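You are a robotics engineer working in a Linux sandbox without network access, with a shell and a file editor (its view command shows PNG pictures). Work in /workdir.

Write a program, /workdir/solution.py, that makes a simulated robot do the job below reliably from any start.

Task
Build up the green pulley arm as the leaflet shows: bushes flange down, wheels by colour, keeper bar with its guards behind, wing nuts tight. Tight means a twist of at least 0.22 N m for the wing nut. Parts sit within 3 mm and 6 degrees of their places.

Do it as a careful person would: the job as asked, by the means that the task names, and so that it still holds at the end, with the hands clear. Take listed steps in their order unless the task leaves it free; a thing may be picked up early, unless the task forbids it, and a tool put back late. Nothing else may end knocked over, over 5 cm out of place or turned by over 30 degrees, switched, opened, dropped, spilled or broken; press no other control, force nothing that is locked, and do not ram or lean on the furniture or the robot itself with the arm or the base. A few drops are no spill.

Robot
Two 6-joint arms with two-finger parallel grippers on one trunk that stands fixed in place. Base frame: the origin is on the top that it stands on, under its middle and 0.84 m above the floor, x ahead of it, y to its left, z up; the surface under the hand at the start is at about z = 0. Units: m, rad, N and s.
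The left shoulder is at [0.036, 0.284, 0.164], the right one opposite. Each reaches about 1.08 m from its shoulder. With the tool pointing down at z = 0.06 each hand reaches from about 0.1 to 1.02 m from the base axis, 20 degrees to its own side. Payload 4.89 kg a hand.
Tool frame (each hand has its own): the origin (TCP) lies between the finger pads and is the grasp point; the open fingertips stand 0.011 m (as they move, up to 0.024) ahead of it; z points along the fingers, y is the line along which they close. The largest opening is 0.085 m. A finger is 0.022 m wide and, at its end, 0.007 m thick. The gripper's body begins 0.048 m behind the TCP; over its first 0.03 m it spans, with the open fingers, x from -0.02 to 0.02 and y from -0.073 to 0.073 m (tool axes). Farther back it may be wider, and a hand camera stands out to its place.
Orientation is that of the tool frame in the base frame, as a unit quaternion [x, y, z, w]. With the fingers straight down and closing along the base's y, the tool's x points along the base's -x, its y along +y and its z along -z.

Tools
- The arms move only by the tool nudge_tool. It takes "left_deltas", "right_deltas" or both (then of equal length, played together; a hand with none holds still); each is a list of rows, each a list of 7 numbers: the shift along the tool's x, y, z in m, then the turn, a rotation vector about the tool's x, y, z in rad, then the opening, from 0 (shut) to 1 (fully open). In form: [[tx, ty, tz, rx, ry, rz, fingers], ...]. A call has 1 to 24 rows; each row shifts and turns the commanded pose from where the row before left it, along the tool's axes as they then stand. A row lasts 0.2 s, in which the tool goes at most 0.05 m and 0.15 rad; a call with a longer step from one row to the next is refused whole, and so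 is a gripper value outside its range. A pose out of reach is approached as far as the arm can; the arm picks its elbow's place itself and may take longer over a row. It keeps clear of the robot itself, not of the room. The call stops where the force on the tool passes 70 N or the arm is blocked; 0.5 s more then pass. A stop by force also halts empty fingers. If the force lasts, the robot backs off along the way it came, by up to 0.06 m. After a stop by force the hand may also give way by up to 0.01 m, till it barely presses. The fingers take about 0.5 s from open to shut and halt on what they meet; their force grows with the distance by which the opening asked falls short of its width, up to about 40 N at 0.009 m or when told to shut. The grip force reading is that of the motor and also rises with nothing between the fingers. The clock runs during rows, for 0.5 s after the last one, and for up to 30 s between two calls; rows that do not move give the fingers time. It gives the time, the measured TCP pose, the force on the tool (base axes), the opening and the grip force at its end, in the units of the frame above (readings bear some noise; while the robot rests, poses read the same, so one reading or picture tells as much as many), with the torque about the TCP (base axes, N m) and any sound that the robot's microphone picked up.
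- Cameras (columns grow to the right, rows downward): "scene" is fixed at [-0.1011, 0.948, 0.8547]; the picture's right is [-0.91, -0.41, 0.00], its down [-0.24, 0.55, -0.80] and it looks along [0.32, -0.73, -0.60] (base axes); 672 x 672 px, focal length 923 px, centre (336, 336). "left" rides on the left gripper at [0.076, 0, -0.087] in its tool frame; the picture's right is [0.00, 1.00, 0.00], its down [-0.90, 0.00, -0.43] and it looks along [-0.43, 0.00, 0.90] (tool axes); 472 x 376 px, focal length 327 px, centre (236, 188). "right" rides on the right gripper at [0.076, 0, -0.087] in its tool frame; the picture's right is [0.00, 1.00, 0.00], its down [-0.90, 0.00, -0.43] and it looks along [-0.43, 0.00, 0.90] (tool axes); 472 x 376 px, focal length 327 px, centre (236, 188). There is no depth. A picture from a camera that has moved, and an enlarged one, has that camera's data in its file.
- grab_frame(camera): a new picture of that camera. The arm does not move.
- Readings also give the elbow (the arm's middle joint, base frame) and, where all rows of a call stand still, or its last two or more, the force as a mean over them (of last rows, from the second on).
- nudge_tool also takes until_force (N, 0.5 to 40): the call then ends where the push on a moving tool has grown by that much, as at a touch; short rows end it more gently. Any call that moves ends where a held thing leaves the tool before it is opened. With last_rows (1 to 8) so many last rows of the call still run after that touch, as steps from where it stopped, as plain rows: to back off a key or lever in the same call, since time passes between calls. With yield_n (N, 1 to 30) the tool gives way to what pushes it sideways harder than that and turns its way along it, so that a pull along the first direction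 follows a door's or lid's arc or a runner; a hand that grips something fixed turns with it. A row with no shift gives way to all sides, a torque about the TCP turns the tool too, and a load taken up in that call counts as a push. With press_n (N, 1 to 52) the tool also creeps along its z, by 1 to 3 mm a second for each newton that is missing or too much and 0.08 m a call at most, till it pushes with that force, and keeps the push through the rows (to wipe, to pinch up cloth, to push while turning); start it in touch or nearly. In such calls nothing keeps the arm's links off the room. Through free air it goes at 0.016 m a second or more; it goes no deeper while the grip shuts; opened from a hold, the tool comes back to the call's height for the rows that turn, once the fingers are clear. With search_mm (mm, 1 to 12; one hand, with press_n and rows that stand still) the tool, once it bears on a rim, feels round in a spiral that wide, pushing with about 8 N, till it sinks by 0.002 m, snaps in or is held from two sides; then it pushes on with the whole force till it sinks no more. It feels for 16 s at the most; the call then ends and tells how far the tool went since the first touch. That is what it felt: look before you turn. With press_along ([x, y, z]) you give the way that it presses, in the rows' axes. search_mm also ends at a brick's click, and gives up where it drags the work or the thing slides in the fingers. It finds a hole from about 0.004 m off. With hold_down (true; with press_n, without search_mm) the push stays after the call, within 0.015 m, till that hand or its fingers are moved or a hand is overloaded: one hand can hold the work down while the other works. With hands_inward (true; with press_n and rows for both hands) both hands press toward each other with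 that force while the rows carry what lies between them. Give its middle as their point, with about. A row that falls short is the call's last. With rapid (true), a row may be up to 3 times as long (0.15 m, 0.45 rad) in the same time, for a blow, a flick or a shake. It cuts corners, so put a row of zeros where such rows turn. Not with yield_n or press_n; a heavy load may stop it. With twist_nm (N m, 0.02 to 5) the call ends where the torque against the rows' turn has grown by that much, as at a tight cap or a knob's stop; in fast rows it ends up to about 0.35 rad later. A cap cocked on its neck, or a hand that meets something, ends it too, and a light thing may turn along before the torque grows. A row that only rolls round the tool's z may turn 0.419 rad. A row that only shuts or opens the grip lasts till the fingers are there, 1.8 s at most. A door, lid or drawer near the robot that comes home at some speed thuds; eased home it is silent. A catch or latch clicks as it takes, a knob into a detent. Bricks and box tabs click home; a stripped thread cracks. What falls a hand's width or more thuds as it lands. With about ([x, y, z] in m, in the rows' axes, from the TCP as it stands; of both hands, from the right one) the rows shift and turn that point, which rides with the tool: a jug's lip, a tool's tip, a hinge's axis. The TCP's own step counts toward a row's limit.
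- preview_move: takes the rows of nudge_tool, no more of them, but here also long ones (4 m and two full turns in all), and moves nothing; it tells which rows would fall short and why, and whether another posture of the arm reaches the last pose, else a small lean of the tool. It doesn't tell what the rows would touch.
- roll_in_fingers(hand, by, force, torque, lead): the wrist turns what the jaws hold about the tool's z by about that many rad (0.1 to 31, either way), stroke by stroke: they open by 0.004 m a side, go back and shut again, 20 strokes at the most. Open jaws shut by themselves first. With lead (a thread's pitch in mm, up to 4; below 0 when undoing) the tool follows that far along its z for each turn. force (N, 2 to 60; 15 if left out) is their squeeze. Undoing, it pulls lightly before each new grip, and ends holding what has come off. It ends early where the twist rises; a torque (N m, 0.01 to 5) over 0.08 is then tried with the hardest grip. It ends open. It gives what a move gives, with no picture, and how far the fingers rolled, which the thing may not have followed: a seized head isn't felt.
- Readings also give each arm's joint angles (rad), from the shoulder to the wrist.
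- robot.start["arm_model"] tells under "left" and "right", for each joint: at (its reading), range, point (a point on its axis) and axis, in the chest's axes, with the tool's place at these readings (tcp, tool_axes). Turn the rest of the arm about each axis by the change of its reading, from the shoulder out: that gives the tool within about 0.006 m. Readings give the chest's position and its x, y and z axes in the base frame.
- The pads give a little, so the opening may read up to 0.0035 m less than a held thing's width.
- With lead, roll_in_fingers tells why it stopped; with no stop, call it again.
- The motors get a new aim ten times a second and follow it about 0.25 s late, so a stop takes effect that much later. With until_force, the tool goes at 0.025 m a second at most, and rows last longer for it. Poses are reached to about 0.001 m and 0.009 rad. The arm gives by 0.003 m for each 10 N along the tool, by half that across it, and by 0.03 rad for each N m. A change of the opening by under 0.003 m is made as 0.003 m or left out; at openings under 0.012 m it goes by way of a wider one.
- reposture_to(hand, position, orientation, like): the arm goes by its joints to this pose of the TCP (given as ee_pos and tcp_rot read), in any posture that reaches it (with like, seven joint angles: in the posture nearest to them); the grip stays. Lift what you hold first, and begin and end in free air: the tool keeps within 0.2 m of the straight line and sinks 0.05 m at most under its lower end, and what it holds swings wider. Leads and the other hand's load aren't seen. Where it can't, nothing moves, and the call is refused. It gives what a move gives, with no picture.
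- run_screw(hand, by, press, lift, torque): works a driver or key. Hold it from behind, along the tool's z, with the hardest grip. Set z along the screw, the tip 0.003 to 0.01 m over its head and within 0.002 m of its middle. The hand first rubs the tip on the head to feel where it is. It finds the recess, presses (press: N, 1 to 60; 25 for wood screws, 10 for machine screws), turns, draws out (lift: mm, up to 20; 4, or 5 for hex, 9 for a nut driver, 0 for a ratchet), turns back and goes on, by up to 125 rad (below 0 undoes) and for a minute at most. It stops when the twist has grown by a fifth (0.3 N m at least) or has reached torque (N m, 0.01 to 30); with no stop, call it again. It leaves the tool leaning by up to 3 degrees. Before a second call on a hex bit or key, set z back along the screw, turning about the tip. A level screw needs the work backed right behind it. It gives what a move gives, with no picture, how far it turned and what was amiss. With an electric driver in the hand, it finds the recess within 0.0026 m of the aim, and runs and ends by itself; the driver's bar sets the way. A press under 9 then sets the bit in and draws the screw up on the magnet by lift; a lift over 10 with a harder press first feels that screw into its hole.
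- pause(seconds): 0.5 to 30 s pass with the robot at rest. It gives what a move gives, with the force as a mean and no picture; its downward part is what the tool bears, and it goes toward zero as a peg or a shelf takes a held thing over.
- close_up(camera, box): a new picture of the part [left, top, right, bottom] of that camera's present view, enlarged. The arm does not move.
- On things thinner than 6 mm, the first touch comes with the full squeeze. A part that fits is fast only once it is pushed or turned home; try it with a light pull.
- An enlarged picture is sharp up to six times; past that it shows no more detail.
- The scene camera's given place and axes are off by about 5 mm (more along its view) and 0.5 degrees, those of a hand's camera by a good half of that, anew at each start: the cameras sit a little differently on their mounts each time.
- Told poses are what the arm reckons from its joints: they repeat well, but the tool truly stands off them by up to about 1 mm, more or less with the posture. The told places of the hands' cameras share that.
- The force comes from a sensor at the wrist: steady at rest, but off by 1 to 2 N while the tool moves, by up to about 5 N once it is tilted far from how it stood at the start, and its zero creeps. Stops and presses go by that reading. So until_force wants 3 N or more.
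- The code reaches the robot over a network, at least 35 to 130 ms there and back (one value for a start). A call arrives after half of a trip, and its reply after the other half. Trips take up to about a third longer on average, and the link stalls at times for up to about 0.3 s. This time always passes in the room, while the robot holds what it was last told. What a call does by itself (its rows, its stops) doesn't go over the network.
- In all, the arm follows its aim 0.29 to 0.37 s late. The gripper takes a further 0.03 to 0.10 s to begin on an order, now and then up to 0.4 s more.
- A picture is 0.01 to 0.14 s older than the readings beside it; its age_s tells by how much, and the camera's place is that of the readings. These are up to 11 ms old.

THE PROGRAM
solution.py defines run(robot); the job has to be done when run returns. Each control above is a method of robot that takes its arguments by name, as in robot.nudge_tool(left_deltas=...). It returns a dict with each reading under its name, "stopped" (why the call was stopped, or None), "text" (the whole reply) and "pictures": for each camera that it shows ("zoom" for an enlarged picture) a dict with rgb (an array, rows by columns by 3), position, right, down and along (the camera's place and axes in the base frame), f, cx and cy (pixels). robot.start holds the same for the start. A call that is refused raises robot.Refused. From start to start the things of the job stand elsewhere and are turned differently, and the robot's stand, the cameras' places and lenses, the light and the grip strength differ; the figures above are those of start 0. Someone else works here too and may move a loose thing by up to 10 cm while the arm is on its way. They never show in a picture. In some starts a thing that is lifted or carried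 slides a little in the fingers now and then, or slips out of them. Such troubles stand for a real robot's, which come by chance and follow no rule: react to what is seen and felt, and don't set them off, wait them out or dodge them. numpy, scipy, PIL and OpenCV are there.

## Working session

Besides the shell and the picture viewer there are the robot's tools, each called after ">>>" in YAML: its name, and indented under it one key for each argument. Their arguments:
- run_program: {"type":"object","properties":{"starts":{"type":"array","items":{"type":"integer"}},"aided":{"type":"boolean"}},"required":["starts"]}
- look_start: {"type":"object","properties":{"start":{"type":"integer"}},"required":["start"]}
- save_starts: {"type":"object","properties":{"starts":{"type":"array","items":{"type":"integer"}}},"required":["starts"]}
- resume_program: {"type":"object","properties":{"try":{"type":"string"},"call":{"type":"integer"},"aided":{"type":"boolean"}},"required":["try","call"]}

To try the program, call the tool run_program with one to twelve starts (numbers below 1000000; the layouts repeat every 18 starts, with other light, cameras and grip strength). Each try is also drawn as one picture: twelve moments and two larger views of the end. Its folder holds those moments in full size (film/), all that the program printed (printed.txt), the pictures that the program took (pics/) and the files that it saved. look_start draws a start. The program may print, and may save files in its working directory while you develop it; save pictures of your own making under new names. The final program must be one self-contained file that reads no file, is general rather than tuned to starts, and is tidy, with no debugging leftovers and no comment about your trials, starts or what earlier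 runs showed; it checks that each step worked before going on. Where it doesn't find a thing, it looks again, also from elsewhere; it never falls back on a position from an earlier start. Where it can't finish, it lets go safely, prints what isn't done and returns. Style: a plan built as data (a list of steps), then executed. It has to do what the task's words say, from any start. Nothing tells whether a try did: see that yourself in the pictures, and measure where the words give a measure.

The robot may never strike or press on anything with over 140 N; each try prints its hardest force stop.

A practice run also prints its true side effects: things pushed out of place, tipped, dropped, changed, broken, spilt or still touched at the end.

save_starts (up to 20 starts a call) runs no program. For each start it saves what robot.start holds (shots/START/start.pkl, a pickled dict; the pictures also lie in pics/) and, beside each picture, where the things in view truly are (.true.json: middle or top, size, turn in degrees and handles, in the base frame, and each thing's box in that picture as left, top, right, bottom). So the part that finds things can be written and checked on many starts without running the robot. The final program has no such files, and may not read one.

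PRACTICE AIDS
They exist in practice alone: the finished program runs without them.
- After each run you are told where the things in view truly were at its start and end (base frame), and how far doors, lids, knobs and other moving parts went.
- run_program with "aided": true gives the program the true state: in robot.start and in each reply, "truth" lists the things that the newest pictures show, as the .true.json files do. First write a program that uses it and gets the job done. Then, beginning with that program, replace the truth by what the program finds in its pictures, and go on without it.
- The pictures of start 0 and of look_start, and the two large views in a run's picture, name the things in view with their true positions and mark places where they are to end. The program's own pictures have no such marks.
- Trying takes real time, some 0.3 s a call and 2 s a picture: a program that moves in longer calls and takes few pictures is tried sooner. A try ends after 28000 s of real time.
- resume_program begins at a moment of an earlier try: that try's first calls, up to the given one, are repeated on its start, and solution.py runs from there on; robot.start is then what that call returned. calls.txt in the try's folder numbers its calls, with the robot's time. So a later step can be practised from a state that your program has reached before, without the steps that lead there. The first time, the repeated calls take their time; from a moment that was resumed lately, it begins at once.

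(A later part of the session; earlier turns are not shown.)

>>> run_program:
  starts: [91,20,22,25,26,27,30,32,31,33,89,37]
  aided: true

```text
start 91: the program ran to its end; ended at 1097 s after 694 calls; force stops 0; side effects: none; picture: runs/028_start91/film.png
truly, at the start (base frame, m): green pulley arm middle [0.232, 0.055, 0.043], turned -90.0 degrees; brass bush middle [0.348, 0.29, 0.015], turned -90.0 degrees; red pulley wheel middle [0.43, -0.091, 0.012], turned -90.0 degrees; brass bush middle [0.348, 0.24, 0.015], turned -90.0 degrees; yellow pulley wheel middle [0.43, 0.283, 0.012], turned -90.0 degrees; brass bush middle [0.433, 0.14, 0.015], turned -90.0 degrees; white pulley wheel middle [0.43, -0.173, 0.012], turned -90.0 degrees; brass bush middle [0.433, 0.085, 0.015], turned -90.0 degrees; blue pulley wheel middle [0.43, 0.201, 0.012], turned -90.0 degrees; black keeper bar middle [0.356, 0.055, 0.018], turned -90.0 degrees; wing nut middle [0.433, 0.025, 0.015], turned 180.0 degrees; wing nut middle [0.433, -0.033, 0.015], turned 180.0 degrees; wing nut middle [0.334, -0.136, 0.013], turned 148.0 degrees; wing nut middle [0.348, -0.181, 0.015], turned 180.0 degrees; spray bottle trigger middle [0.65, 0.233, 0.225], turned to -0.0 degrees (shut 0.0, open 20.0); lid middle [0.573, -0.306, 0.18], turned 92.0 degrees
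truly, at the end (base frame, m): green pulley arm middle [0.228, 0.054, 0.043], turned -91.0 degrees; red pulley wheel middle [0.229, 0.141, 0.035], turned -115.0 degrees; yellow pulley wheel middle [0.229, 0.062, 0.035], turned -120.0 degrees; white pulley wheel middle [0.227, -0.019, 0.035], turned -55.0 degrees; blue pulley wheel middle [0.227, -0.099, 0.035], turned -85.0 degrees; black keeper bar middle [0.238, 0.022, 0.043], turned -91.0 degrees; wing nut middle [0.229, 0.142, 0.064], turned -112.0 degrees; wing nut middle [0.228, 0.062, 0.064], turned -117.0 degrees; wing nut middle [0.227, -0.018, 0.064], turned 60.0 degrees; wing nut middle [0.226, -0.098, 0.064], turned -132.0 degrees; lid middle [0.573, -0.306, 0.18], turned 92.0 degrees; long beige tray middle [0.387, 0.057, 0.011], turned -90.0 degrees; bag sealer arm middle [0.48, -0.408, 0.159], turned to -0.0 degrees (shut 0.0, open 24.0); pulley arm leaflet middle [0.647, -0.028, 0.133], turned -92.0 degrees; hand wash bottle middle [0.573, -0.306, 0.094], turned 92.0 degrees
truly, parts that move: spray bottle trigger turns from 0 (shut) to 20 (open) degrees: -0 at the start, -0 to -0 on the way, -0 at the end; bag sealer arm turns from 0 (shut) to 24 (open) degrees: -0 at the start, -0 to -0 on the way, -0 at the end
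[1097s #694] The pulley arm is built up.
time 1096.9 cpu 22

start 20: the program ran to its end; ended at 1264 s after 745 calls; force stops 0; side effects: none; picture: runs/028_start20/film.png
truly, at the start (base frame, m): green pulley arm middle [0.232, 0.055, 0.043], turned -90.0 degrees; brass bush middle [0.348, 0.29, 0.015], turned -90.0 degrees; red pulley wheel middle [0.43, -0.091, 0.012], turned -90.0 degrees; brass bush middle [0.348, 0.24, 0.015], turned -90.0 degrees; yellow pulley wheel middle [0.43, 0.283, 0.012], turned -90.0 degrees; brass bush middle [0.433, 0.14, 0.015], turned -90.0 degrees; white pulley wheel middle [0.43, -0.173, 0.012], turned -90.0 degrees; brass bush middle [0.433, 0.085, 0.015], turned -90.0 degrees; blue pulley wheel middle [0.43, 0.201, 0.012], turned -90.0 degrees; black keeper bar middle [0.356, 0.055, 0.018], turned -90.0 degrees; wing nut middle [0.433, 0.025, 0.015], turned 180.0 degrees; wing nut middle [0.433, -0.033, 0.015], turned 180.0 degrees; wing nut middle [0.348, -0.123, 0.015], turned 180.0 degrees; wing nut middle [0.346, -0.197, 0.013], turned 29.0 degrees; spray bottle trigger middle [0.65, 0.233, 0.225], turned to -0.0 degrees (shut 0.0, open 20.0); lid middle [0.621, -0.297, 0.18], turned 100.0 degrees
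truly, at the end (base frame, m): green pulley arm middle [0.228, 0.048, 0.043], turned -91.0 degrees; red pulley wheel middle [0.23, 0.135, 0.035], turned -75.0 degrees; yellow pulley wheel middle [0.229, 0.055, 0.035], turned -122.0 degrees; white pulley wheel middle [0.228, -0.025, 0.035], turned -61.0 degrees; blue pulley wheel middle [0.226, -0.106, 0.035], turned -92.0 degrees; black keeper bar middle [0.239, 0.015, 0.043], turned -91.0 degrees; wing nut middle [0.229, 0.135, 0.064], turned -94.0 degrees; wing nut middle [0.227, -0.025, 0.064], turned -146.0 degrees; wing nut middle [0.228, 0.055, 0.064], turned -96.0 degrees; wing nut middle [0.226, -0.105, 0.064], turned 67.0 degrees; pulley arm leaflet middle [0.606, -0.025, 0.133], turned -90.0 degrees; long beige tray middle [0.389, 0.051, 0.011], turned -90.0 degrees; bag sealer arm middle [0.48, -0.408, 0.159], turned to -0.0 degrees (shut 0.0, open 24.0); hand wash bottle middle [0.621, -0.297, 0.094], turned 100.0 degrees
truly, parts that move: spray bottle trigger turns from 0 (shut) to 20 (open) degrees: -0 at the start, -0 to -0 on the way, -0 at the end; bag sealer arm turns from 0 (shut) to 24 (open) degrees: -0 at the start, -0 to -0 on the way, -0 at the end
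[217s #155] fit the wheel on stud 1: the wheel is no longer where it was
[975s #608] screw the wing nut tight on stud 4: the fingers met something on their way to the wing nut
[1264s #745] The pulley arm is built up.
time 1264.3 cpu 39

start 22: the program ran to its end; ended at 1484 s after 821 calls; force stops 0; side effects: none; picture: runs/028_start22/film.png
truly, at the start (base frame, m): green pulley arm middle [0.232, 0.055, 0.043], turned -90.0 degrees; brass bush middle [0.348, 0.29, 0.015], turned -90.0 degrees; red pulley wheel middle [0.43, -0.091, 0.012], turned -90.0 degrees; brass bush middle [0.348, 0.24, 0.015], turned -90.0 degrees; yellow pulley wheel middle [0.43, 0.283, 0.012], turned -90.0 degrees; brass bush middle [0.433, 0.14, 0.015], turned -90.0 degrees; white pulley wheel middle [0.43, -0.173, 0.012], turned -90.0 degrees; brass bush middle [0.433, 0.085, 0.015], turned -90.0 degrees; blue pulley wheel middle [0.43, 0.201, 0.012], turned -90.0 degrees; black keeper bar middle [0.356, 0.055, 0.018], turned -90.0 degrees; wing nut middle [0.433, 0.025, 0.015], turned 180.0 degrees; wing nut middle [0.433, -0.033, 0.015], turned 180.0 degrees; wing nut middle [0.348, -0.123, 0.015], turned 180.0 degrees; wing nut middle [0.331, -0.167, 0.012], turned 126.0 degrees; spray bottle trigger middle [0.65, 0.233, 0.225], turned to -0.0 degrees (shut 0.0, open 20.0); lid middle [0.628, -0.301, 0.18], turned 105.0 degrees
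truly, at the end (base frame, m): green pulley arm middle [0.231, 0.054, 0.043], turned -91.0 degrees; red pulley wheel middle [0.232, 0.141, 0.035], turned -121.0 degrees; yellow pulley wheel middle [0.231, 0.062, 0.035], turned -121.0 degrees; white pulley wheel middle [0.229, -0.018, 0.035], turned -61.0 degrees; blue pulley wheel middle [0.228, -0.099, 0.035], turned -91.0 degrees; black keeper bar middle [0.241, 0.021, 0.043], turned -91.0 degrees; wing nut middle [0.232, 0.141, 0.064], turned -110.0 degrees; wing nut middle [0.229, -0.019, 0.064], turned -103.0 degrees; wing nut middle [0.231, 0.061, 0.064], turned -94.0 degrees; wing nut middle [0.228, -0.099, 0.064], turned 159.0 degrees; pulley arm leaflet middle [0.605, -0.028, 0.133], turned -90.0 degrees; long beige tray middle [0.387, 0.054, 0.011], turned -91.0 degrees; bag sealer arm middle [0.48, -0.408, 0.159], turned to -0.0 degrees (shut 0.0, open 24.0); hand wash bottle middle [0.628, -0.301, 0.094], turned 105.0 degrees
truly, parts that move: spray bottle trigger turns from 0 (shut) to 20 (open) degrees: -0 at the start, -0 to -0 on the way, -0 at the end; bag sealer arm turns from 0 (shut) to 24 (open) degrees: -0 at the start, -0 to -0 on the way, -0 at the end
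[829s #518] screw the wing nut tight on stud 3: the fingers met something on their way to the wing nut
[1120s #659] screw the wing nut tight on stud 4: the fingers did not close on the fallen wing nut
[1484s #821] The pulley arm is built up.
time 1484.0 cpu 88

start 25: the program ran to its end; ended at 1110 s after 699 calls; force stops 0; side effects: none; picture: runs/028_start25/film.png
truly, at the start (base frame, m): green pulley arm middle [0.232, 0.005, 0.043], turned -90.0 degrees; brass bush middle [0.348, 0.24, 0.015], turned -90.0 degrees; red pulley wheel middle [0.43, -0.141, 0.012], turned -90.0 degrees; brass bush middle [0.348, 0.19, 0.015], turned -90.0 degrees; yellow pulley wheel middle [0.43, 0.233, 0.012], turned -90.0 degrees; brass bush middle [0.433, 0.09, 0.015], turned -90.0 degrees; white pulley wheel middle [0.43, -0.223, 0.012], turned -90.0 degrees; brass bush middle [0.433, 0.035, 0.015], turned -90.0 degrees; blue pulley wheel middle [0.43, 0.151, 0.012], turned -90.0 degrees; black keeper bar middle [0.356, 0.005, 0.018], turned -90.0 degrees; wing nut middle [0.433, -0.025, 0.015], turned 180.0 degrees; wing nut middle [0.433, -0.083, 0.015], turned 180.0 degrees; wing nut middle [0.349, -0.186, 0.012], turned 85.0 degrees; wing nut middle [0.348, -0.231, 0.015], turned 180.0 degrees; spray bottle trigger middle [0.65, 0.183, 0.225], turned to -0.0 degrees (shut 0.0, open 20.0); lid middle [0.617, -0.343, 0.18], turned 110.0 degrees
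truly, at the end (base frame, m): green pulley arm middle [0.219, 0.002, 0.043], turned -91.0 degrees; red pulley wheel middle [0.22, 0.089, 0.035], turned -122.0 degrees; yellow pulley wheel middle [0.219, 0.009, 0.035], turned -121.0 degrees; brass bush middle [0.217, -0.071, 0.035], turned -91.0 degrees; white pulley wheel middle [0.217, -0.071, 0.035], turned -55.0 degrees; brass bush middle [0.218, 0.009, 0.035], turned -91.0 degrees; blue pulley wheel middle [0.215, -0.151, 0.035], turned -91.0 degrees; black keeper bar middle [0.229, -0.031, 0.043], turned -91.0 degrees; wing nut middle [0.221, 0.089, 0.064], turned -95.0 degrees; wing nut middle [0.219, 0.009, 0.064], turned -113.0 degrees; wing nut middle [0.217, -0.071, 0.064], turned 35.0 degrees; wing nut middle [0.215, -0.151, 0.064], turned -130.0 degrees; long beige tray middle [0.388, 0.005, 0.011], turned -90.0 degrees; pulley arm leaflet middle [0.605, -0.078, 0.133], turned -90.0 degrees; lid middle [0.617, -0.343, 0.18], turned 110.0 degrees; bag sealer arm middle [0.48, -0.458, 0.159], turned to -0.0 degrees (shut 0.0, open 24.0)
truly, parts that move: spray bottle trigger turns from 0 (shut) to 20 (open) degrees: -0 at the start, -0 to -0 on the way, -0 at the end; bag sealer arm turns from 0 (shut) to 24 (open) degrees: -0 at the start, -0 to -0 on the way, -0 at the end
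[688s #475] screw the wing nut tight on stud 2: the fingers did not close on the wing nut's hub
[1110s #699] The pulley arm is built up.
time 1110.3 cpu 27

start 26: the program ran to its end; ended at 1144 s after 707 calls; force stops 0; side effects: none; picture: runs/028_start26/film.png
truly, at the start (base frame, m): green pulley arm middle [0.182, 0.006, 0.043], turned -90.0 degrees; brass bush middle [0.298, 0.24, 0.015], turned -90.0 degrees; red pulley wheel middle [0.38, -0.141, 0.012], turned -90.0 degrees; brass bush middle [0.298, 0.19, 0.015], turned -90.0 degrees; white pulley wheel middle [0.38, -0.223, 0.012], turned -90.0 degrees; brass bush middle [0.383, 0.035, 0.015], turned -90.0 degrees; black keeper bar middle [0.306, 0.005, 0.018], turned -90.0 degrees; wing nut middle [0.383, -0.025, 0.015], turned -180.0 degrees; wing nut middle [0.383, -0.083, 0.015], turned -180.0 degrees; wing nut middle [0.298, -0.173, 0.015], turned -180.0 degrees; wing nut middle [0.31, -0.235, 0.013], turned -126.0 degrees; spray bottle trigger middle [0.6, 0.184, 0.225], turned to -0.0 degrees (shut 0.0, open 20.0); lid middle [0.527, -0.343, 0.18], turned 95.0 degrees; lid middle [0.632, -0.338, 0.17], turned 83.0 degrees; spray bottle middle [0.6, 0.22, 0.135], turned 90.0 degrees; bag sealer arm middle [0.43, -0.457, 0.159], turned to -0.0 degrees (shut 0.0, open 24.0)
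truly, at the end (base frame, m): green pulley arm middle [0.177, 0.005, 0.043], turned -90.0 degrees; yellow pulley wheel middle [0.177, 0.012, 0.035], turned -120.0 degrees; white pulley wheel middle [0.178, -0.067, 0.035], turned -120.0 degrees; blue pulley wheel middle [0.177, -0.147, 0.035], turned -90.0 degrees; black keeper bar middle [0.189, -0.028, 0.043], turned -90.0 degrees; wing nut middle [0.177, -0.068, 0.064], turned -148.0 degrees; wing nut middle [0.177, 0.012, 0.064], turned -92.0 degrees; wing nut middle [0.177, -0.148, 0.064], turned 50.0 degrees; pulley arm leaflet middle [0.555, -0.078, 0.133], turned -90.0 degrees; lid middle [0.527, -0.343, 0.18], turned 95.0 degrees; long beige tray middle [0.335, 0.009, 0.011], turned -89.0 degrees; spray bottle trigger middle [0.6, 0.184, 0.225], turned to -0.0 degrees (shut 0.0, open 20.0); hand wash bottle middle [0.527, -0.343, 0.094], turned 95.0 degrees; lid middle [0.632, -0.338, 0.17], turned 83.0 degrees; bag sealer arm middle [0.43, -0.457, 0.159], turned to -0.0 degrees (shut 0.0, open 24.0)
truly, parts that move: spray bottle trigger turns from 0 (shut) to 20 (open) degrees: -0 at the start, -0 to -0 on the way, -0 at the end; bag sealer arm turns from 0 (shut) to 24 (open) degrees: -0 at the start, -0 to -0 on the way, -0 at the end; stud press lever turns from 0 (shut) to 38 (open) degrees: -0 at the start, -0 to -0 on the way, -0 at the end
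[92s #71] fit the bush on stud 2: the bush is no longer where it was
[1144s #707] The pulley arm is built up.
time 1143.8 cpu 33

start 27: the program ran to its end; ended at 1169 s after 713 calls; force stops 0; side effects: none; picture: runs/028_start27/film.png
truly, at the start (base frame, m): green pulley arm middle [0.232, 0.055, 0.043], turned -90.0 degrees; brass bush middle [0.348, 0.29, 0.015], turned -90.0 degrees; red pulley wheel middle [0.43, -0.091, 0.012], turned -90.0 degrees; brass bush middle [0.348, 0.24, 0.015], turned -90.0 degrees; yellow pulley wheel middle [0.43, 0.283, 0.012], turned -90.0 degrees; brass bush middle [0.433, 0.14, 0.015], turned -90.0 degrees; white pulley wheel middle [0.43, -0.173, 0.012], turned -90.0 degrees; brass bush middle [0.433, 0.085, 0.015], turned -90.0 degrees; blue pulley wheel middle [0.43, 0.201, 0.012], turned -90.0 degrees; black keeper bar middle [0.356, 0.055, 0.018], turned -90.0 degrees; wing nut middle [0.433, 0.025, 0.015], turned 180.0 degrees; wing nut middle [0.433, -0.033, 0.015], turned 180.0 degrees; wing nut middle [0.354, -0.142, 0.013], turned -159.0 degrees; wing nut middle [0.348, -0.181, 0.015], turned 180.0 degrees; lid middle [0.604, -0.296, 0.18], turned 92.0 degrees; spray bottle trigger middle [0.65, 0.233, 0.225], turned to -0.0 degrees (shut 0.0, open 20.0)
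truly, at the end (base frame, m): green pulley arm middle [0.23, 0.057, 0.043], turned -90.0 degrees; red pulley wheel middle [0.231, 0.145, 0.035], turned -121.0 degrees; yellow pulley wheel middle [0.23, 0.064, 0.035], turned -121.0 degrees; white pulley wheel middle [0.229, -0.016, 0.035], turned -67.0 degrees; blue pulley wheel middle [0.229, -0.096, 0.035], turned -90.0 degrees; black keeper bar middle [0.241, 0.024, 0.043], turned -91.0 degrees; wing nut middle [0.231, 0.145, 0.064], turned -112.0 degrees; wing nut middle [0.23, 0.065, 0.064], turned -116.0 degrees; wing nut middle [0.229, -0.095, 0.064], turned 35.0 degrees; wing nut middle [0.23, -0.015, 0.064], turned -125.0 degrees; lid middle [0.604, -0.296, 0.18], turned 92.0 degrees; pulley arm leaflet middle [0.605, -0.028, 0.133], turned -90.0 degrees; long beige tray middle [0.389, 0.056, 0.011], turned -90.0 degrees; bag sealer arm middle [0.48, -0.408, 0.159], turned to -0.0 degrees (shut 0.0, open 24.0); hand wash bottle middle [0.604, -0.296, 0.094], turned 92.0 degrees; lid middle [0.694, -0.295, 0.17], turned 86.0 degrees
truly, parts that move: spray bottle trigger turns from 0 (shut) to 20 (open) degrees: -0 at the start, -0 to -0 on the way, -0 at the end; bag sealer arm turns from 0 (shut) to 24 (open) degrees: -0 at the start, -0 to -0 on the way, -0 at the end
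[130s #98] fit the bush on stud 3: the bush is no longer where it was
[1169s #713] The pulley arm is built up.
time 1169.1 cpu 39

start 30: the program ran to its end; ended at 1664 s after 957 calls; force stops 0; side effects: none; picture: runs/028_start30/film.png
truly, at the start (base frame, m): green pulley arm middle [0.232, -0.044, 0.043], turned -90.0 degrees; brass bush middle [0.348, 0.19, 0.015], turned -90.0 degrees; red pulley wheel middle [0.43, -0.191, 0.012], turned -90.0 degrees; brass bush middle [0.348, 0.14, 0.015], turned -90.0 degrees; yellow pulley wheel middle [0.43, 0.183, 0.012], turned -90.0 degrees; brass bush middle [0.433, 0.04, 0.015], turned -90.0 degrees; white pulley wheel middle [0.43, -0.273, 0.012], turned -90.0 degrees; brass bush middle [0.433, -0.015, 0.015], turned -90.0 degrees; blue pulley wheel middle [0.43, 0.101, 0.012], turned -90.0 degrees; black keeper bar middle [0.356, -0.045, 0.018], turned -90.0 degrees; wing nut middle [0.433, -0.075, 0.015], turned -180.0 degrees; wing nut middle [0.433, -0.133, 0.015], turned -180.0 degrees; wing nut middle [0.361, -0.213, 0.013], turned 174.0 degrees; wing nut middle [0.348, -0.281, 0.015], turned -180.0 degrees; spray bottle trigger middle [0.65, 0.134, 0.225], turned to -0.0 degrees (shut 0.0, open 20.0); lid middle [0.614, -0.4, 0.18], turned 103.0 degrees
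truly, at the end (base frame, m): green pulley arm middle [0.23, -0.045, 0.043], turned -91.0 degrees; red pulley wheel middle [0.23, 0.043, 0.035], turned -121.0 degrees; yellow pulley wheel middle [0.23, -0.038, 0.035], turned -121.0 degrees; brass bush middle [0.228, -0.118, 0.035], turned -91.0 degrees; white pulley wheel middle [0.229, -0.117, 0.035], turned -60.0 degrees; brass bush middle [0.229, -0.038, 0.035], turned -92.0 degrees; blue pulley wheel middle [0.227, -0.197, 0.035], turned -90.0 degrees; black keeper bar middle [0.241, -0.078, 0.043], turned -91.0 degrees; wing nut middle [0.231, 0.043, 0.064], turned -116.0 degrees; wing nut middle [0.23, -0.037, 0.064], turned -123.0 degrees; wing nut middle [0.482, -0.076, 0.012], turned -177.0 degrees; wing nut middle [0.229, -0.117, 0.064], turned -117.0 degrees; long beige tray middle [0.408, -0.054, 0.011], turned -88.0 degrees; pulley arm leaflet middle [0.608, -0.127, 0.133], turned -89.0 degrees; spray bottle trigger middle [0.65, 0.134, 0.225], turned to -0.0 degrees (shut 0.0, open 20.0)
truly, parts that move: spray bottle trigger turns from 0 (shut) to 20 (open) degrees: -0 at the start, -0 to -0 on the way, -0 at the end; bag sealer arm turns from 0 (shut) to 24 (open) degrees: -0 at the start, -0 to -0 on the way, -0 at the end; stud press lever turns from 0 (shut) to 38 (open) degrees: -0 at the start, -0 to -0 on the way, -0 at the end
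[671s #450] screw the wing nut tight on stud 2: the fingers did not close on the fallen wing nut
[865s #554] screw the wing nut tight on stud 3: the fingers did not close on the fallen wing nut
[888s #569] screw the wing nut tight on stud 3: the fingers met something on their way to the wing nut
[1108s #684] screw the wing nut tight on stud 4: the fingers met something on their way to the wing nut
[1198s #728] screw the wing nut tight on stud 4: the wing nut is no longer in the fingers
[1254s #762] screw the wing nut tight on stud 4: the fingers met something on their way to the wing nut
[1427s #844] screw the wing nut tight on stud 4: the wing nut is no longer in the fingers
[1610s #929] screw the wing nut tight on stud 4: the wing nut is no longer in the fingers
[1658s #954] screw the wing nut tight on stud 4: the fingers met something on their way to the wing nut
[1664s #957] Not done: screw the wing nut tight on stud 4; take the hand away
time 1664.2 cpu 154

start 32: the program ran to its end; ended at 1266 s after 733 calls; force stops 0; side effects: none; picture: runs/028_start32/film.png
truly, at the start (base frame, m): green pulley arm middle [0.232, 0.105, 0.043], turned -90.0 degrees; brass bush middle [0.348, 0.34, 0.015], turned -90.0 degrees; red pulley wheel middle [0.442, -0.043, 0.012], turned 164.0 degrees; brass bush middle [0.348, 0.29, 0.015], turned -90.0 degrees; yellow pulley wheel middle [0.43, 0.333, 0.012], turned -90.0 degrees; brass bush middle [0.433, 0.19, 0.015], turned -90.0 degrees; white pulley wheel middle [0.43, -0.123, 0.012], turned -90.0 degrees; brass bush middle [0.433, 0.135, 0.015], turned -90.0 degrees; blue pulley wheel middle [0.43, 0.251, 0.012], turned -90.0 degrees; black keeper bar middle [0.356, 0.105, 0.018],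 turned -90.0 degrees; wing nut middle [0.433, 0.075, 0.015], turned -180.0 degrees; wing nut middle [0.433, 0.017, 0.015], turned -180.0 degrees; wing nut middle [0.348, -0.073, 0.015], turned 180.0 degrees; wing nut middle [0.369, -0.124, 0.012], turned 19.0 degrees; stud press lever middle [0.456, 0.51, 0.322], turned to -0.0 degrees (shut 0.0, open 38.0); stud press ram middle [0.505, 0.51, 0.146], slid to -0.0 (shut 0.0, open 0.046)
truly, at the end (base frame, m): green pulley arm middle [0.229, 0.104, 0.043], turned -91.0 degrees; red pulley wheel middle [0.23, 0.192, 0.035], turned 179.0 degrees; yellow pulley wheel middle [0.23, 0.111, 0.035], turned -120.0 degrees; white pulley wheel middle [0.229, 0.032, 0.035], turned -61.0 degrees; blue pulley wheel middle [0.228, -0.048, 0.035], turned -90.0 degrees; black keeper bar middle [0.24, 0.072, 0.043], turned -91.0 degrees; wing nut middle [0.23, 0.191, 0.064], turned -96.0 degrees; wing nut middle [0.228, 0.031, 0.064], turned -125.0 degrees; wing nut middle [0.229, 0.111, 0.064], turned -106.0 degrees; wing nut middle [0.228, -0.049, 0.064], turned -112.0 degrees; bag sealer arm middle [0.48, -0.358, 0.159], turned to -0.0 degrees (shut 0.0, open 24.0); pulley arm leaflet middle [0.605, 0.022, 0.133], turned -90.0 degrees; long beige tray middle [0.392, 0.107, 0.011], turned -90.0 degrees; bag sealer middle [0.415, -0.385, 0.05], turned -90.0 degrees
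truly, parts that move: stud press lever turns from 0 (shut) to 38 (open) degrees: -0 at the start, -0 to -0 on the way, -0 at the end; stud press ram slides from 0 (shut) to 46 (open) mm: -0 at the start, -0 to -0 on the way, -0 at the end; spray bottle trigger turns from 0 (shut) to 20 (open) degrees: -0 at the start, -0 to -0 on the way, -0 at the end; bag sealer arm turns from 0 (shut) to 24 (open) degrees: -0 at the start, -0 to -0 on the way, -0 at the end
[991s #605] screw the wing nut tight on stud 4: the fingers met something on their way to the wing nut
[1266s #733] The pulley arm is built up.
time 1265.8 cpu 43

start 31: the program ran to its end; ended at 1074 s after 673 calls; force stops 0; side effects: none; picture: runs/028_start31/film.png
truly, at the start (base frame, m): green pulley arm middle [0.182, 0.006, 0.043], turned -90.0 degrees; brass bush middle [0.298, 0.24, 0.015], turned -90.0 degrees; red pulley wheel middle [0.38, -0.141, 0.012], turned -90.0 degrees; brass bush middle [0.298, 0.19, 0.015], turned -90.0 degrees; yellow pulley wheel middle [0.38, 0.233, 0.012], turned -90.0 degrees; brass bush middle [0.383, 0.09, 0.015], turned -90.0 degrees; white pulley wheel middle [0.385, -0.242, 0.012], turned 73.0 degrees; brass bush middle [0.383, 0.035, 0.015], turned -90.0 degrees; blue pulley wheel middle [0.38, 0.151, 0.012], turned -90.0 degrees; black keeper bar middle [0.306, 0.005, 0.018], turned -90.0 degrees; wing nut middle [0.383, -0.025, 0.015], turned -180.0 degrees; wing nut middle [0.383, -0.083, 0.015], turned -180.0 degrees; wing nut middle [0.298, -0.173, 0.015], turned -180.0 degrees; wing nut middle [0.298, -0.231, 0.015], turned -180.0 degrees; lid middle [0.556, -0.343, 0.18], turned 95.0 degrees; lid middle [0.655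, -0.343, 0.17], turned 107.0 degrees
truly, at the end (base frame, m): green pulley arm middle [0.178, 0.006, 0.043], turned -91.0 degrees; red pulley wheel middle [0.179, 0.093, 0.035], turned -121.0 degrees; yellow pulley wheel middle [0.178, 0.014, 0.035], turned -121.0 degrees; brass bush middle [0.178, -0.066, 0.035], turned -90.0 degrees; white pulley wheel middle [0.178, -0.066, 0.035], turned 73.0 degrees; brass bush middle [0.178, 0.014, 0.035], turned -91.0 degrees; blue pulley wheel middle [0.176, -0.146, 0.035], turned -91.0 degrees; black keeper bar middle [0.189, -0.026, 0.043], turned -91.0 degrees; wing nut middle [0.179, 0.094, 0.064], turned -112.0 degrees; wing nut middle [0.176, -0.146, 0.064], turned -137.0 degrees; wing nut middle [0.178, 0.014, 0.064], turned -138.0 degrees; wing nut middle [0.177, -0.066, 0.064], turned -149.0 degrees; pulley arm leaflet middle [0.555, -0.078, 0.133], turned -90.0 degrees; lid middle [0.556, -0.343, 0.18], turned 95.0 degrees; long beige tray middle [0.338, 0.005, 0.011], turned -90.0 degrees; spray bottle trigger middle [0.6, 0.184, 0.225], turned to -0.0 degrees (shut 0.0, open 20.0)
truly, parts that move: spray bottle trigger turns from 0 (shut) to 20 (open) degrees: -0 at the start, -0 to -0 on the way, -0 at the end; stud press lever turns from 0 (shut) to 38 (open) degrees: -0 at the start, -0 to -0 on the way, -0 at the end
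[1074s #673] The pulley arm is built up.
time 1074.0 cpu 27

start 33: the program ran to its end; ended at 1165 s after 694 calls; force stops 0; side effects: none; picture: runs/028_start33/film.png
truly, at the start (base frame, m): brass bush middle [0.298, 0.24, 0.015], turned -90.0 degrees; red pulley wheel middle [0.38, -0.141, 0.012], turned -90.0 degrees; brass bush middle [0.298, 0.19, 0.015], turned -90.0 degrees; yellow pulley wheel middle [0.38, 0.233, 0.012], turned -90.0 degrees; brass bush middle [0.383, 0.09, 0.015], turned -90.0 degrees; white pulley wheel middle [0.38, -0.223, 0.012], turned -90.0 degrees; brass bush middle [0.383, 0.035, 0.015], turned -90.0 degrees; blue pulley wheel middle [0.38, 0.151, 0.012], turned -90.0 degrees; black keeper bar middle [0.306, 0.005, 0.018], turned -90.0 degrees; wing nut middle [0.383, -0.025, 0.015], turned -180.0 degrees; wing nut middle [0.383, -0.083, 0.015], turned -180.0 degrees; wing nut middle [0.298, -0.173, 0.015], turned -180.0 degrees; wing nut middle [0.298, -0.231, 0.015], turned -180.0 degrees; lid middle [0.574, -0.351, 0.18], turned 105.0 degrees; spray bottle trigger middle [0.6, 0.184, 0.225], turned to -0.0 degrees (shut 0.0, open 20.0); lid middle [0.665, -0.343, 0.17], turned 86.0 degrees
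truly, at the end (base frame, m): green pulley arm middle [0.179, 0.004, 0.043], turned -92.0 degrees; yellow pulley wheel middle [0.179, 0.012, 0.035], turned -61.0 degrees; white pulley wheel middle [0.177, -0.069, 0.035], turned -61.0 degrees; blue pulley wheel middle [0.174, -0.148, 0.035], turned -91.0 degrees; black keeper bar middle [0.189, -0.029, 0.043], turned -92.0 degrees; wing nut middle [0.181, 0.092, 0.064], turned -109.0 degrees; wing nut middle [0.174, -0.148, 0.064], turned -173.0 degrees; wing nut middle [0.179, 0.012, 0.064], turned -115.0 degrees; wing nut middle [0.177, -0.068, 0.064], turned -138.0 degrees; pulley arm leaflet middle [0.555, -0.078, 0.133], turned -90.0 degrees; long beige tray middle [0.338, 0.005, 0.011], turned -90.0 degrees; lid middle [0.574, -0.351, 0.18], turned 105.0 degrees; spray bottle trigger middle [0.6, 0.184, 0.225], turned to -0.0 degrees (shut 0.0, open 20.0); bag sealer arm middle [0.43, -0.457, 0.159], turned to -0.0 degrees (shut 0.0, open 24.0); hand wash bottle middle [0.574, -0.351, 0.094], turned 105.0 degrees
truly, parts that move: spray bottle trigger turns from 0 (shut) to 20 (open) degrees: -0 at the start, -0 to -0 on the way, -0 at the end; bag sealer arm turns from 0 (shut) to 24 (open) degrees: -0 at the start, -0 to -0 on the way, -0 at the end; stud press lever turns from 0 (shut) to 38 (open) degrees: -0 at the start, -0 to -0 on the way, -0 at the end
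[1165s #694] The pulley arm is built up.
time 1164.8 cpu 30

start 89: the program ran to its end; ended at 1051 s after 672 calls; force stops 0; side effects: none; picture: runs/028_start89/film.png
truly, at the start (base frame, m): green pulley arm middle [0.232, 0.006, 0.043], turned -90.0 degrees; brass bush middle [0.348, 0.24, 0.015], turned -90.0 degrees; red pulley wheel middle [0.43, -0.141, 0.012], turned -90.0 degrees; brass bush middle [0.348, 0.19, 0.015], turned -90.0 degrees; yellow pulley wheel middle [0.43, 0.233, 0.012], turned -90.0 degrees; brass bush middle [0.433, 0.09, 0.015], turned -90.0 degrees; white pulley wheel middle [0.43, -0.223, 0.012], turned -90.0 degrees; brass bush middle [0.433, 0.035, 0.015], turned -90.0 degrees; blue pulley wheel middle [0.43, 0.151, 0.012], turned -90.0 degrees; black keeper bar middle [0.356, 0.005, 0.018], turned -90.0 degrees; wing nut middle [0.433, -0.025, 0.015], turned -180.0 degrees; wing nut middle [0.433, -0.083, 0.015], turned -180.0 degrees; wing nut middle [0.348, -0.173, 0.015], turned -180.0 degrees; wing nut middle [0.348, -0.231, 0.015], turned -180.0 degrees; spray bottle trigger middle [0.65, 0.184, 0.225], turned to -0.0 degrees (shut 0.0, open 20.0); lid middle [0.624, -0.346, 0.18], turned 108.0 degrees
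truly, at the end (base frame, m): green pulley arm middle [0.226, 0.003, 0.043], turned -91.0 degrees; red pulley wheel middle [0.228, 0.09, 0.035], turned -120.0 degrees; yellow pulley wheel middle [0.226, 0.01, 0.035], turned -121.0 degrees; white pulley wheel middle [0.224, -0.069, 0.035], turned -60.0 degrees; blue pulley wheel middle [0.224, -0.149, 0.035], turned -91.0 degrees; black keeper bar middle [0.237, -0.029, 0.043], turned -91.0 degrees; wing nut middle [0.228, 0.09, 0.064], turned -129.0 degrees; wing nut middle [0.223, -0.15, 0.064], turned -141.0 degrees; wing nut middle [0.226, 0.01, 0.064], turned -105.0 degrees; wing nut middle [0.224, -0.07, 0.064], turned -140.0 degrees; long beige tray middle [0.388, 0.005, 0.011], turned -90.0 degrees; pulley arm leaflet middle [0.605, -0.078, 0.133], turned -90.0 degrees; lid middle [0.624, -0.346, 0.18], turned 108.0 degrees; spray bottle trigger middle [0.65, 0.184, 0.225], turned to -0.0 degrees (shut 0.0, open 20.0)
truly, parts that move: spray bottle trigger turns from 0 (shut) to 20 (open) degrees: -0 at the start, -0 to -0 on the way, -0 at the end; stud press lever turns from 0 (shut) to 38 (open) degrees: -0 at the start, -0 to -0 on the way, -0 at the end; bag sealer arm turns from 0 (shut) to 24 (open) degrees: -0 at the start, -0 to -0 on the way, -0 at the end
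[1051s #672] The pulley arm is built up.
time 1050.9 cpu 21

start 37: the program ran to its end; ended at 1575 s after 929 calls; force stops 0; side effects: none; picture: runs/028_start37/film.png
truly, at the start (base frame, m): green pulley arm middle [0.232, 0.055, 0.043], turned -90.0 degrees; brass bush middle [0.348, 0.29, 0.015], turned -90.0 degrees; red pulley wheel middle [0.43, -0.091, 0.012], turned -90.0 degrees; brass bush middle [0.348, 0.24, 0.015], turned -90.0 degrees; yellow pulley wheel middle [0.43, 0.283, 0.012], turned -90.0 degrees; brass bush middle [0.433, 0.14, 0.015], turned -90.0 degrees; white pulley wheel middle [0.43, -0.173, 0.012], turned -90.0 degrees; brass bush middle [0.433, 0.085, 0.015], turned -90.0 degrees; blue pulley wheel middle [0.43, 0.201, 0.012], turned -90.0 degrees; black keeper bar middle [0.356, 0.055, 0.018], turned -90.0 degrees; wing nut middle [0.433, 0.025, 0.015], turned 180.0 degrees; wing nut middle [0.433, -0.033, 0.015], turned 180.0 degrees; wing nut middle [0.334, -0.136, 0.013], turned 148.0 degrees; wing nut middle [0.348, -0.181, 0.015], turned 180.0 degrees; spray bottle trigger middle [0.65, 0.233, 0.225], turned to -0.0 degrees (shut 0.0, open 20.0); lid middle [0.573, -0.306, 0.18], turned 92.0 degrees
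truly, at the end (base frame, m): green pulley arm middle [0.228, 0.058, 0.043], turned -91.0 degrees; red pulley wheel middle [0.229, 0.145, 0.035], turned -136.0 degrees; yellow pulley wheel middle [0.228, 0.065, 0.035], turned -71.0 degrees; brass bush middle [0.227, -0.015, 0.035], turned -91.0 degrees; white pulley wheel middle [0.227, -0.014, 0.035], turned -61.0 degrees; brass bush middle [0.228, 0.065, 0.035], turned -149.0 degrees; blue pulley wheel middle [0.226, -0.095, 0.035], turned -91.0 degrees; black keeper bar middle [0.239, 0.026, 0.043], turned -91.0 degrees; wing nut middle [0.226, -0.094, 0.064], turned -153.0 degrees; wing nut middle [0.23, 0.146, 0.064], turned -119.0 degrees; wing nut middle [0.227, -0.014, 0.064], turned -118.0 degrees; wing nut middle [0.228, 0.066, 0.064], turned -114.0 degrees; lid middle [0.573, -0.306, 0.18], turned 92.0 degrees; long beige tray middle [0.391, 0.054, 0.011], turned -89.0 degrees; bag sealer arm middle [0.48, -0.408, 0.159], turned to -0.0 degrees (shut 0.0, open 24.0); pulley arm leaflet middle [0.647, -0.028, 0.133], turned -92.0 degrees
truly, parts that move: spray bottle trigger turns from 0 (shut) to 20 (open) degrees: -0 at the start, -0 to -0 on the way, -0 at the end; stud press lever turns from 0 (shut) to 38 (open) degrees: -0 at the start, -0 to -0 on the way, -0 at the end; bag sealer arm turns from 0 (shut) to 24 (open) degrees: -0 at the start, -0 to -0 on the way, -0 at the end
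[45s #66] find the wheels: the four wheels were not found
[1263s #801] screw the wing nut tight on stud 4: no loose wing nut was found
[1575s #929] The pulley arm is built up.
time 1574.8 cpu 415
```

```bash
cd /workdir && python3 dev/stat.py 028 2>&1 | cut -c1-260; cat dev/lg.py; cat dev/show.py | head -40
```

```text
028_start20 holds 14 twist [0.56, 0.67, 0.61, 0.59] pull -5.0 -8.4 -6.3 0.5 -6.7 [('LEFT', '#209', 'shift/press_home/fit_part'), ('LEFT', '#252', 'shift/press_home/fit_part'), ('LEFT', '#298', 'shift/press_home/fit_part'), ('HELD', '#687', ' tight on stud 4', 
028_start22 holds 13 twist [0.46, 0.61, 0.62, 0.49] pull -4.2 -4.0 -9.2 -7.5 [('LEFT', '#639', 'feel/carry_to/stand_up'), ('LEFT', '#706', 'feel/carry_to/stand_up'), ('LEFT', '#736', 'feel/carry_to/stand_up')] [(249, 'measure_held', 'WHEEL', 0.52), (644, 'reco
028_start25 holds 13 twist [0.49, 0.5, 0.45, 0.44] pull -8.1 -6.5 -6.3 -6.4 [('LEFT', '#187', 'shift/press_home/fit_part'), ('LEFT', '#233', 'shift/press_home/fit_part'), ('LEFT', '#278', 'shift/press_home/fit_part'), ('HELD', '#373', ' tight on stud 1', [-2.1
028_start26 holds 13 twist [0.61, 0.58, 0.5, 0.39] pull -3.6 -8.9 -6.2 -7.6 [('LEFT', '#206', 'shift/press_home/fit_part'), ('LEFT', '#292', 'shift/press_home/fit_part')] [(71, 'take', 'BUSH', 0.01), (132, 'recognise', 'BUSH', 0.26)]
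028_start27 holds 13 twist [0.53, 0.46, 0.55, 0.49] pull -5.8 -6.2 -6.6 -7.3 [('LEFT', '#207', 'shift/press_home/fit_part'), ('LEFT', '#290', 'shift/press_home/fit_part'), ('LEFT', '#548', 'feel/carry_to/stand_up')] [(98, 'take', 'BUSH', 0.01), (132, 'recognis
028_start30 holds 12 twist [0.57, 0.52, 0.66] pull -7.7 -8.4 -5.4 [('LEFT', '#725', 'move/carry_to/stand_up'), ('LEFT', '#808', 'feel/carry_to/stand_up'), ('LEFT', '#840', 'move/travel/carry_to'), ('SOUND', '#840', ': thud'), ('LEFT', '#876', 'feel/carry_to/st
028_start31 holds 13 twist [0.49, 0.52, 0.48, 0.65] pull -4.3 -4.3 -9.0 -5.4 [('LEFT', '#231', 'shift/press_home/fit_part'), ('HELD', '#250', ' wheel on stud 3', [0.7, 0.4, 32.8, -1.0, 0.1]), ('LEFT', '#274', 'shift/press_home/fit_part')] []
028_start32 holds 13 twist [0.54, 0.55, 0.56, 0.54] pull -6.2 -2.0 -10.0 -0.5 -0.5 [('LEFT', '#199', 'shift/press_home/fit_part'), ('LEFT', '#245', 'shift/press_home/fit_part'), ('LEFT', '#292', 'shift/press_home/fit_part'), ('LEFT', '#337', 'shift/press_home/
028_start33 holds 14 twist [0.47, 0.48, 0.55, 0.52] pull -5.1 -6.7 -4.3 -5.1 [('HELD', '#107', 'e bush on stud 3', [-2.6, -0.0, 35.6, -5.0, 0.1]), ('LEFT', '#206', 'shift/press_home/fit_part'), ('HELD', '#358', 't the keeper bar', [0.6, 0.3, 28.3, 0.1, 2.3])] 
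028_start37 holds 13 twist [0.57, 0.53, 0.63, 0.71] pull -8.0 -6.0 -6.0 -6.2 [('LEFT', '#269', 'shift/press_home/fit_part'), ('LEFT', '#323', 'shift/press_home/fit_part'), ('LEFT', '#415', 'shift/press_home/fit_part')] [(575, 'recognise', 'NUT', 0.26)]
028_start89 holds 13 twist [0.48, 0.42, 0.53, 0.72] pull -5.6 -8.3 -9.0 -4.0 [('HELD', '#108', 'e bush on stud 3', [-2.6, 0.0, 34.9, -5.6, 0.2]), ('LEFT', '#185', 'shift/press_home/fit_part'), ('LEFT', '#228', 'shift/press_home/fit_part'), ('LEFT', '#272', 'sh
028_start91 holds 13 twist [0.46, 0.59, 0.67, 0.47] pull -5.1 -5.2 -6.5 -4.9 [('LEFT', '#188', 'shift/press_home/fit_part'), ('LEFT', '#233', 'shift/press_home/fit_part'), ('LEFT', '#279', 'shift/press_home/fit_part'), ('LEFT', '#324', 'shift/press_home/fit_pa
import sys,re,glob
# lg.py run_start pattern [n0 n1]  : compact log lines
def lines(run):
    a,b=run.split('_'); return open(f'/workdir/runs/{a}_start{b}/log.txt').read().split('\n')
def short(l):
    l=re.sub(r'stopped in row\s*(\d+) \((right|left) hand\): ',r'S\1:',l).replace('the force on the tool changed by a','force').replace('the torque grew by the amount asked; the','twist')
    l=re.sub(r'(\w+)/(\w+)/\w+',r'\1/\2',l); l=re.sub(r'\s+',' ',l).replace("'until_force': ",'uf').replace("'press_n': ",'pn').replace('[ ','[').replace(' ]',']').replace(', ',' ')
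    return l[:190]
if __name__=='__main__':
  for run in sys.argv[1].split(','):
    n0,n1=(int(sys.argv[3]),int(sys.argv[4])) if len(sys.argv)>3 else (0,99999)
    print('--',run)
    for l in lines(run):
        m=re.search(r'#(\d+)',l)
        if m and n0<=int(m.group(1))<=n1 and re.search(sys.argv[2],l): print(short(l))
exec(open('/workdir/dev/t.py').read())
# show.py cols run:n,n,n run:n ...
ims=[]
for a in sys.argv[2:]:
    run,ns=a.split(':'); run=os.path.basename(glob.glob(f'/workdir/runs/{run.split("_")[0]}_start{run.split("_")[1]}')[0]); F=fits(run)
    for n in map(int,ns.split(',')):
        fs=[f for f in F if f[0]==n]
        if not fs: ims.append(draw(View(pic(run,n),I0),[],f'{run} #{n}')); continue
        f=max(fs,key=lambda f:f[4])
        ims.append(draw(View(pic(run,n),f[5]),[(globals()[f[1]],Pose(f[2],f[3]))],f'{run} #{n} {f[7]} {f[4]:.2f}',screens=f[6]))
sheet(ims,int(sys.argv[1]))
```

```bash
cd /workdir && python3 dev/lg.py 028_30 '.' 425 452 | cut -c1-230
```

```text
-- 028_30
 623.6 #425 screw_down/fit_nut {'twist_nm': 0.12} p [231.4 43.2 81.4] ln [-0.1 -0.1] yw -12.3 j 1.16 F [-0.6 0.0 1.8] Tz 0.02 w 16.8 
 626.3 #426 screw_down/fit_nut p [231.2 43.2 81.1] ln [-0. -0.3] yw 167.8 j -1.98 F [-0.3 0.2 1.5] Tz 0.0 w 50.7 
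 627.6 #427 set_jaws/screw_down p [231. 43.1 81.2] ln [-0. -0.2] yw 167.9 j -1.99 F [-1.2 -0.3 2.2] Tz -0.01 w 16.8 
 631.2 #428 screw_down/fit_nut {'twist_nm': 0.12} p [231.7 43. 80.5] ln [-0.1 0.] yw -12.1 j 1.15 F [0.7 1.5 -1.7] Tz -0.02 w 16.8 
 634.0 #429 screw_down/fit_nut p [231.6 43.1 81.8] ln [-0. -0.2] yw 168.1 j -1.99 F [-0.5 0.3 0.7] Tz 0.0 w 50.3 
 635.3 #430 set_jaws/screw_down p [231.6 42.9 81.9] ln [-0.1 -0.1] yw 168.2 j -1.99 F [-1.5 -1.4 1.4] Tz 0.0 w 16.8 
 637.2 #431 screw_down/fit_nut {'twist_nm': 0.12} p [231.2 43. 81.5] ln [0. -0.3] yw 58.7 j -0.08 F [-0.5 0.4 0.7] Tz -0.23 w 16.8 S7:twist com
 639.2 #432 wind_tight/screw_down p [231.2 43. 81.5] ln [0. -0.3] yw 54.9 j -0.01 F [-0.7 -0.7 4.8] Tz -0.07 w 16.8 
 640.3 #433 wind_tight/screw_down p [231.4 43.2 81.4] ln [-0.1 -0.3] yw 50.1 j 0.07 F [0.3 -0.7 4.1] Tz -0.02 w 16.4 
 641.4 #434 wind_tight/screw_down p [231.4 43.1 81.4] ln [0. -0.4] yw 45.5 j 0.15 F [0.5 2.5 3.1] Tz -0.02 w 16.0 
 642.5 #435 wind_tight/screw_down p [231.4 43.2 81.3] ln [0. -0.4] yw 41.4 j 0.22 F [-0.5 -0.1 3.4] Tz 0.23 w 15.6 
 643.7 #436 wind_tight/screw_down p [231.1 43.1 81.5] ln [-0.1 -0.3] yw 37.4 j 0.29 F [0.2 0.0 4.6] Tz 0.57 w 16.0 
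 645.4 #437 set_jaws/screw_down p [231.1 43.1 81.5] ln [-0.1 -0.3] yw 37.4 j 0.29 F [-0.4 0.3 1.3] Tz 0.0 w 49.9 
 646.3 #438 move/rise p [230.9 42.5 124.5] ln [-0. -0.3] yw 36.5 j 0.31 F [-0.1 0.2 1.5] Tz -0.01 w 49.9 
 648.6 #439 move/travel p [272. 43.8 124.6] ln [-0.2 0.1] yw -0.1 j 0.88 F [-0.2 0.2 1.4] Tz 0.0 w 49.9 
 648.6 #440 FIT seen_on_stud/fit_nut NUT 0.73 [231. 42.3 54.9] tilt 1.1 hd 63.9
 648.6 #440 == STEP screw the wing nut tight on stud 2
 651.4 #441 move/travel p [403. -213. 124.9] ln [0. -0.1] yw 0.0 j 0.20 F [-0.9 0.4 0.7] Tz 0.0 w 33.9 
 651.4 #442 FIT recognise/find_part NUT 0.24 [366.6 -219.9 3.] tilt 0.0 hd 60.1
 651.4 #442 FIT recognise/find_part NUT 0.84 [362.6 -223.9 11.1] tilt 89.1 hd 174.4
 657.3 #443 move/travel p [364.5 -206.1 124.3] ln [-0.1 -0.1] yw -95.9 j 1.92 F [0.5 -0.1 1.3] Tz 0.01 w 45.2 
 660.6 #444 feel/descend {uf6} p [364.6 -206.2 61.4] ln [-0.1 -0.1] yw -95.7 j 1.92 F [-0.3 0.4 0.8] Tz 0.02 w 45.2 
 661.8 #445 move/descend p [364.5 -206.4 60.2] ln [-0.1 -0.1] yw -95.7 j 1.92 F [-0.1 0.5 0.9] Tz 0.02 w 44.9 
 662.9 #446 move/align p [364. -205.1 57.9] ln [0.1 0.4] yw -96.2 j 1.92 F [-0.4 0.3 1.6] Tz 0.02 w 45.2 
 664.0 #447 move/align p [364.6 -206.3 55.5] ln [0.3 -0.3] yw -96.2 j 1.92 F [0.4 0.8 1.2] Tz 0.01 w 44.9 
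 665.1 #448 move/align p [364.6 -206.3 55.4] ln [-0.1 -0.1] yw -95.7 j 1.92 F [0.1 0.2 1.4] Tz 0.01 w 44.9 
 669.4 #449 feel/reach {uf4} p [365.3 -206.4 25.6] ln [-0. -0.2] yw -95.8 j 1.92 F [0.0 0.2 1.4] Tz 0.02 w 44.9 S18:forces much as
 670.7 #450 set_jaws/reach p [365.5 -206. 28.] ln [-0. -0.2] yw -95.7 j 1.92 F [0.1 -0.4 8.4] Tz 0.01 w 16.0 
 670.7 #450 !! screw the wing nut tight on stud 2: the fingers did not close on the fallen wing nut
 672.2 #451 set_jaws/let_go/<module> p [365.3 -206. 27.9] ln [0. -0.] yw -95.7 j 1.92 F [-0.2 -0.2 1.3] Tz 0.0 w 31.6 
 673.7 #452 shift/let_go/<module> p [364.3 -206.8 65.3] ln [0. -0.] yw -95.7 j 1.91 F [0.1 0.0 0.8] Tz -0.01 w 31.6 
```

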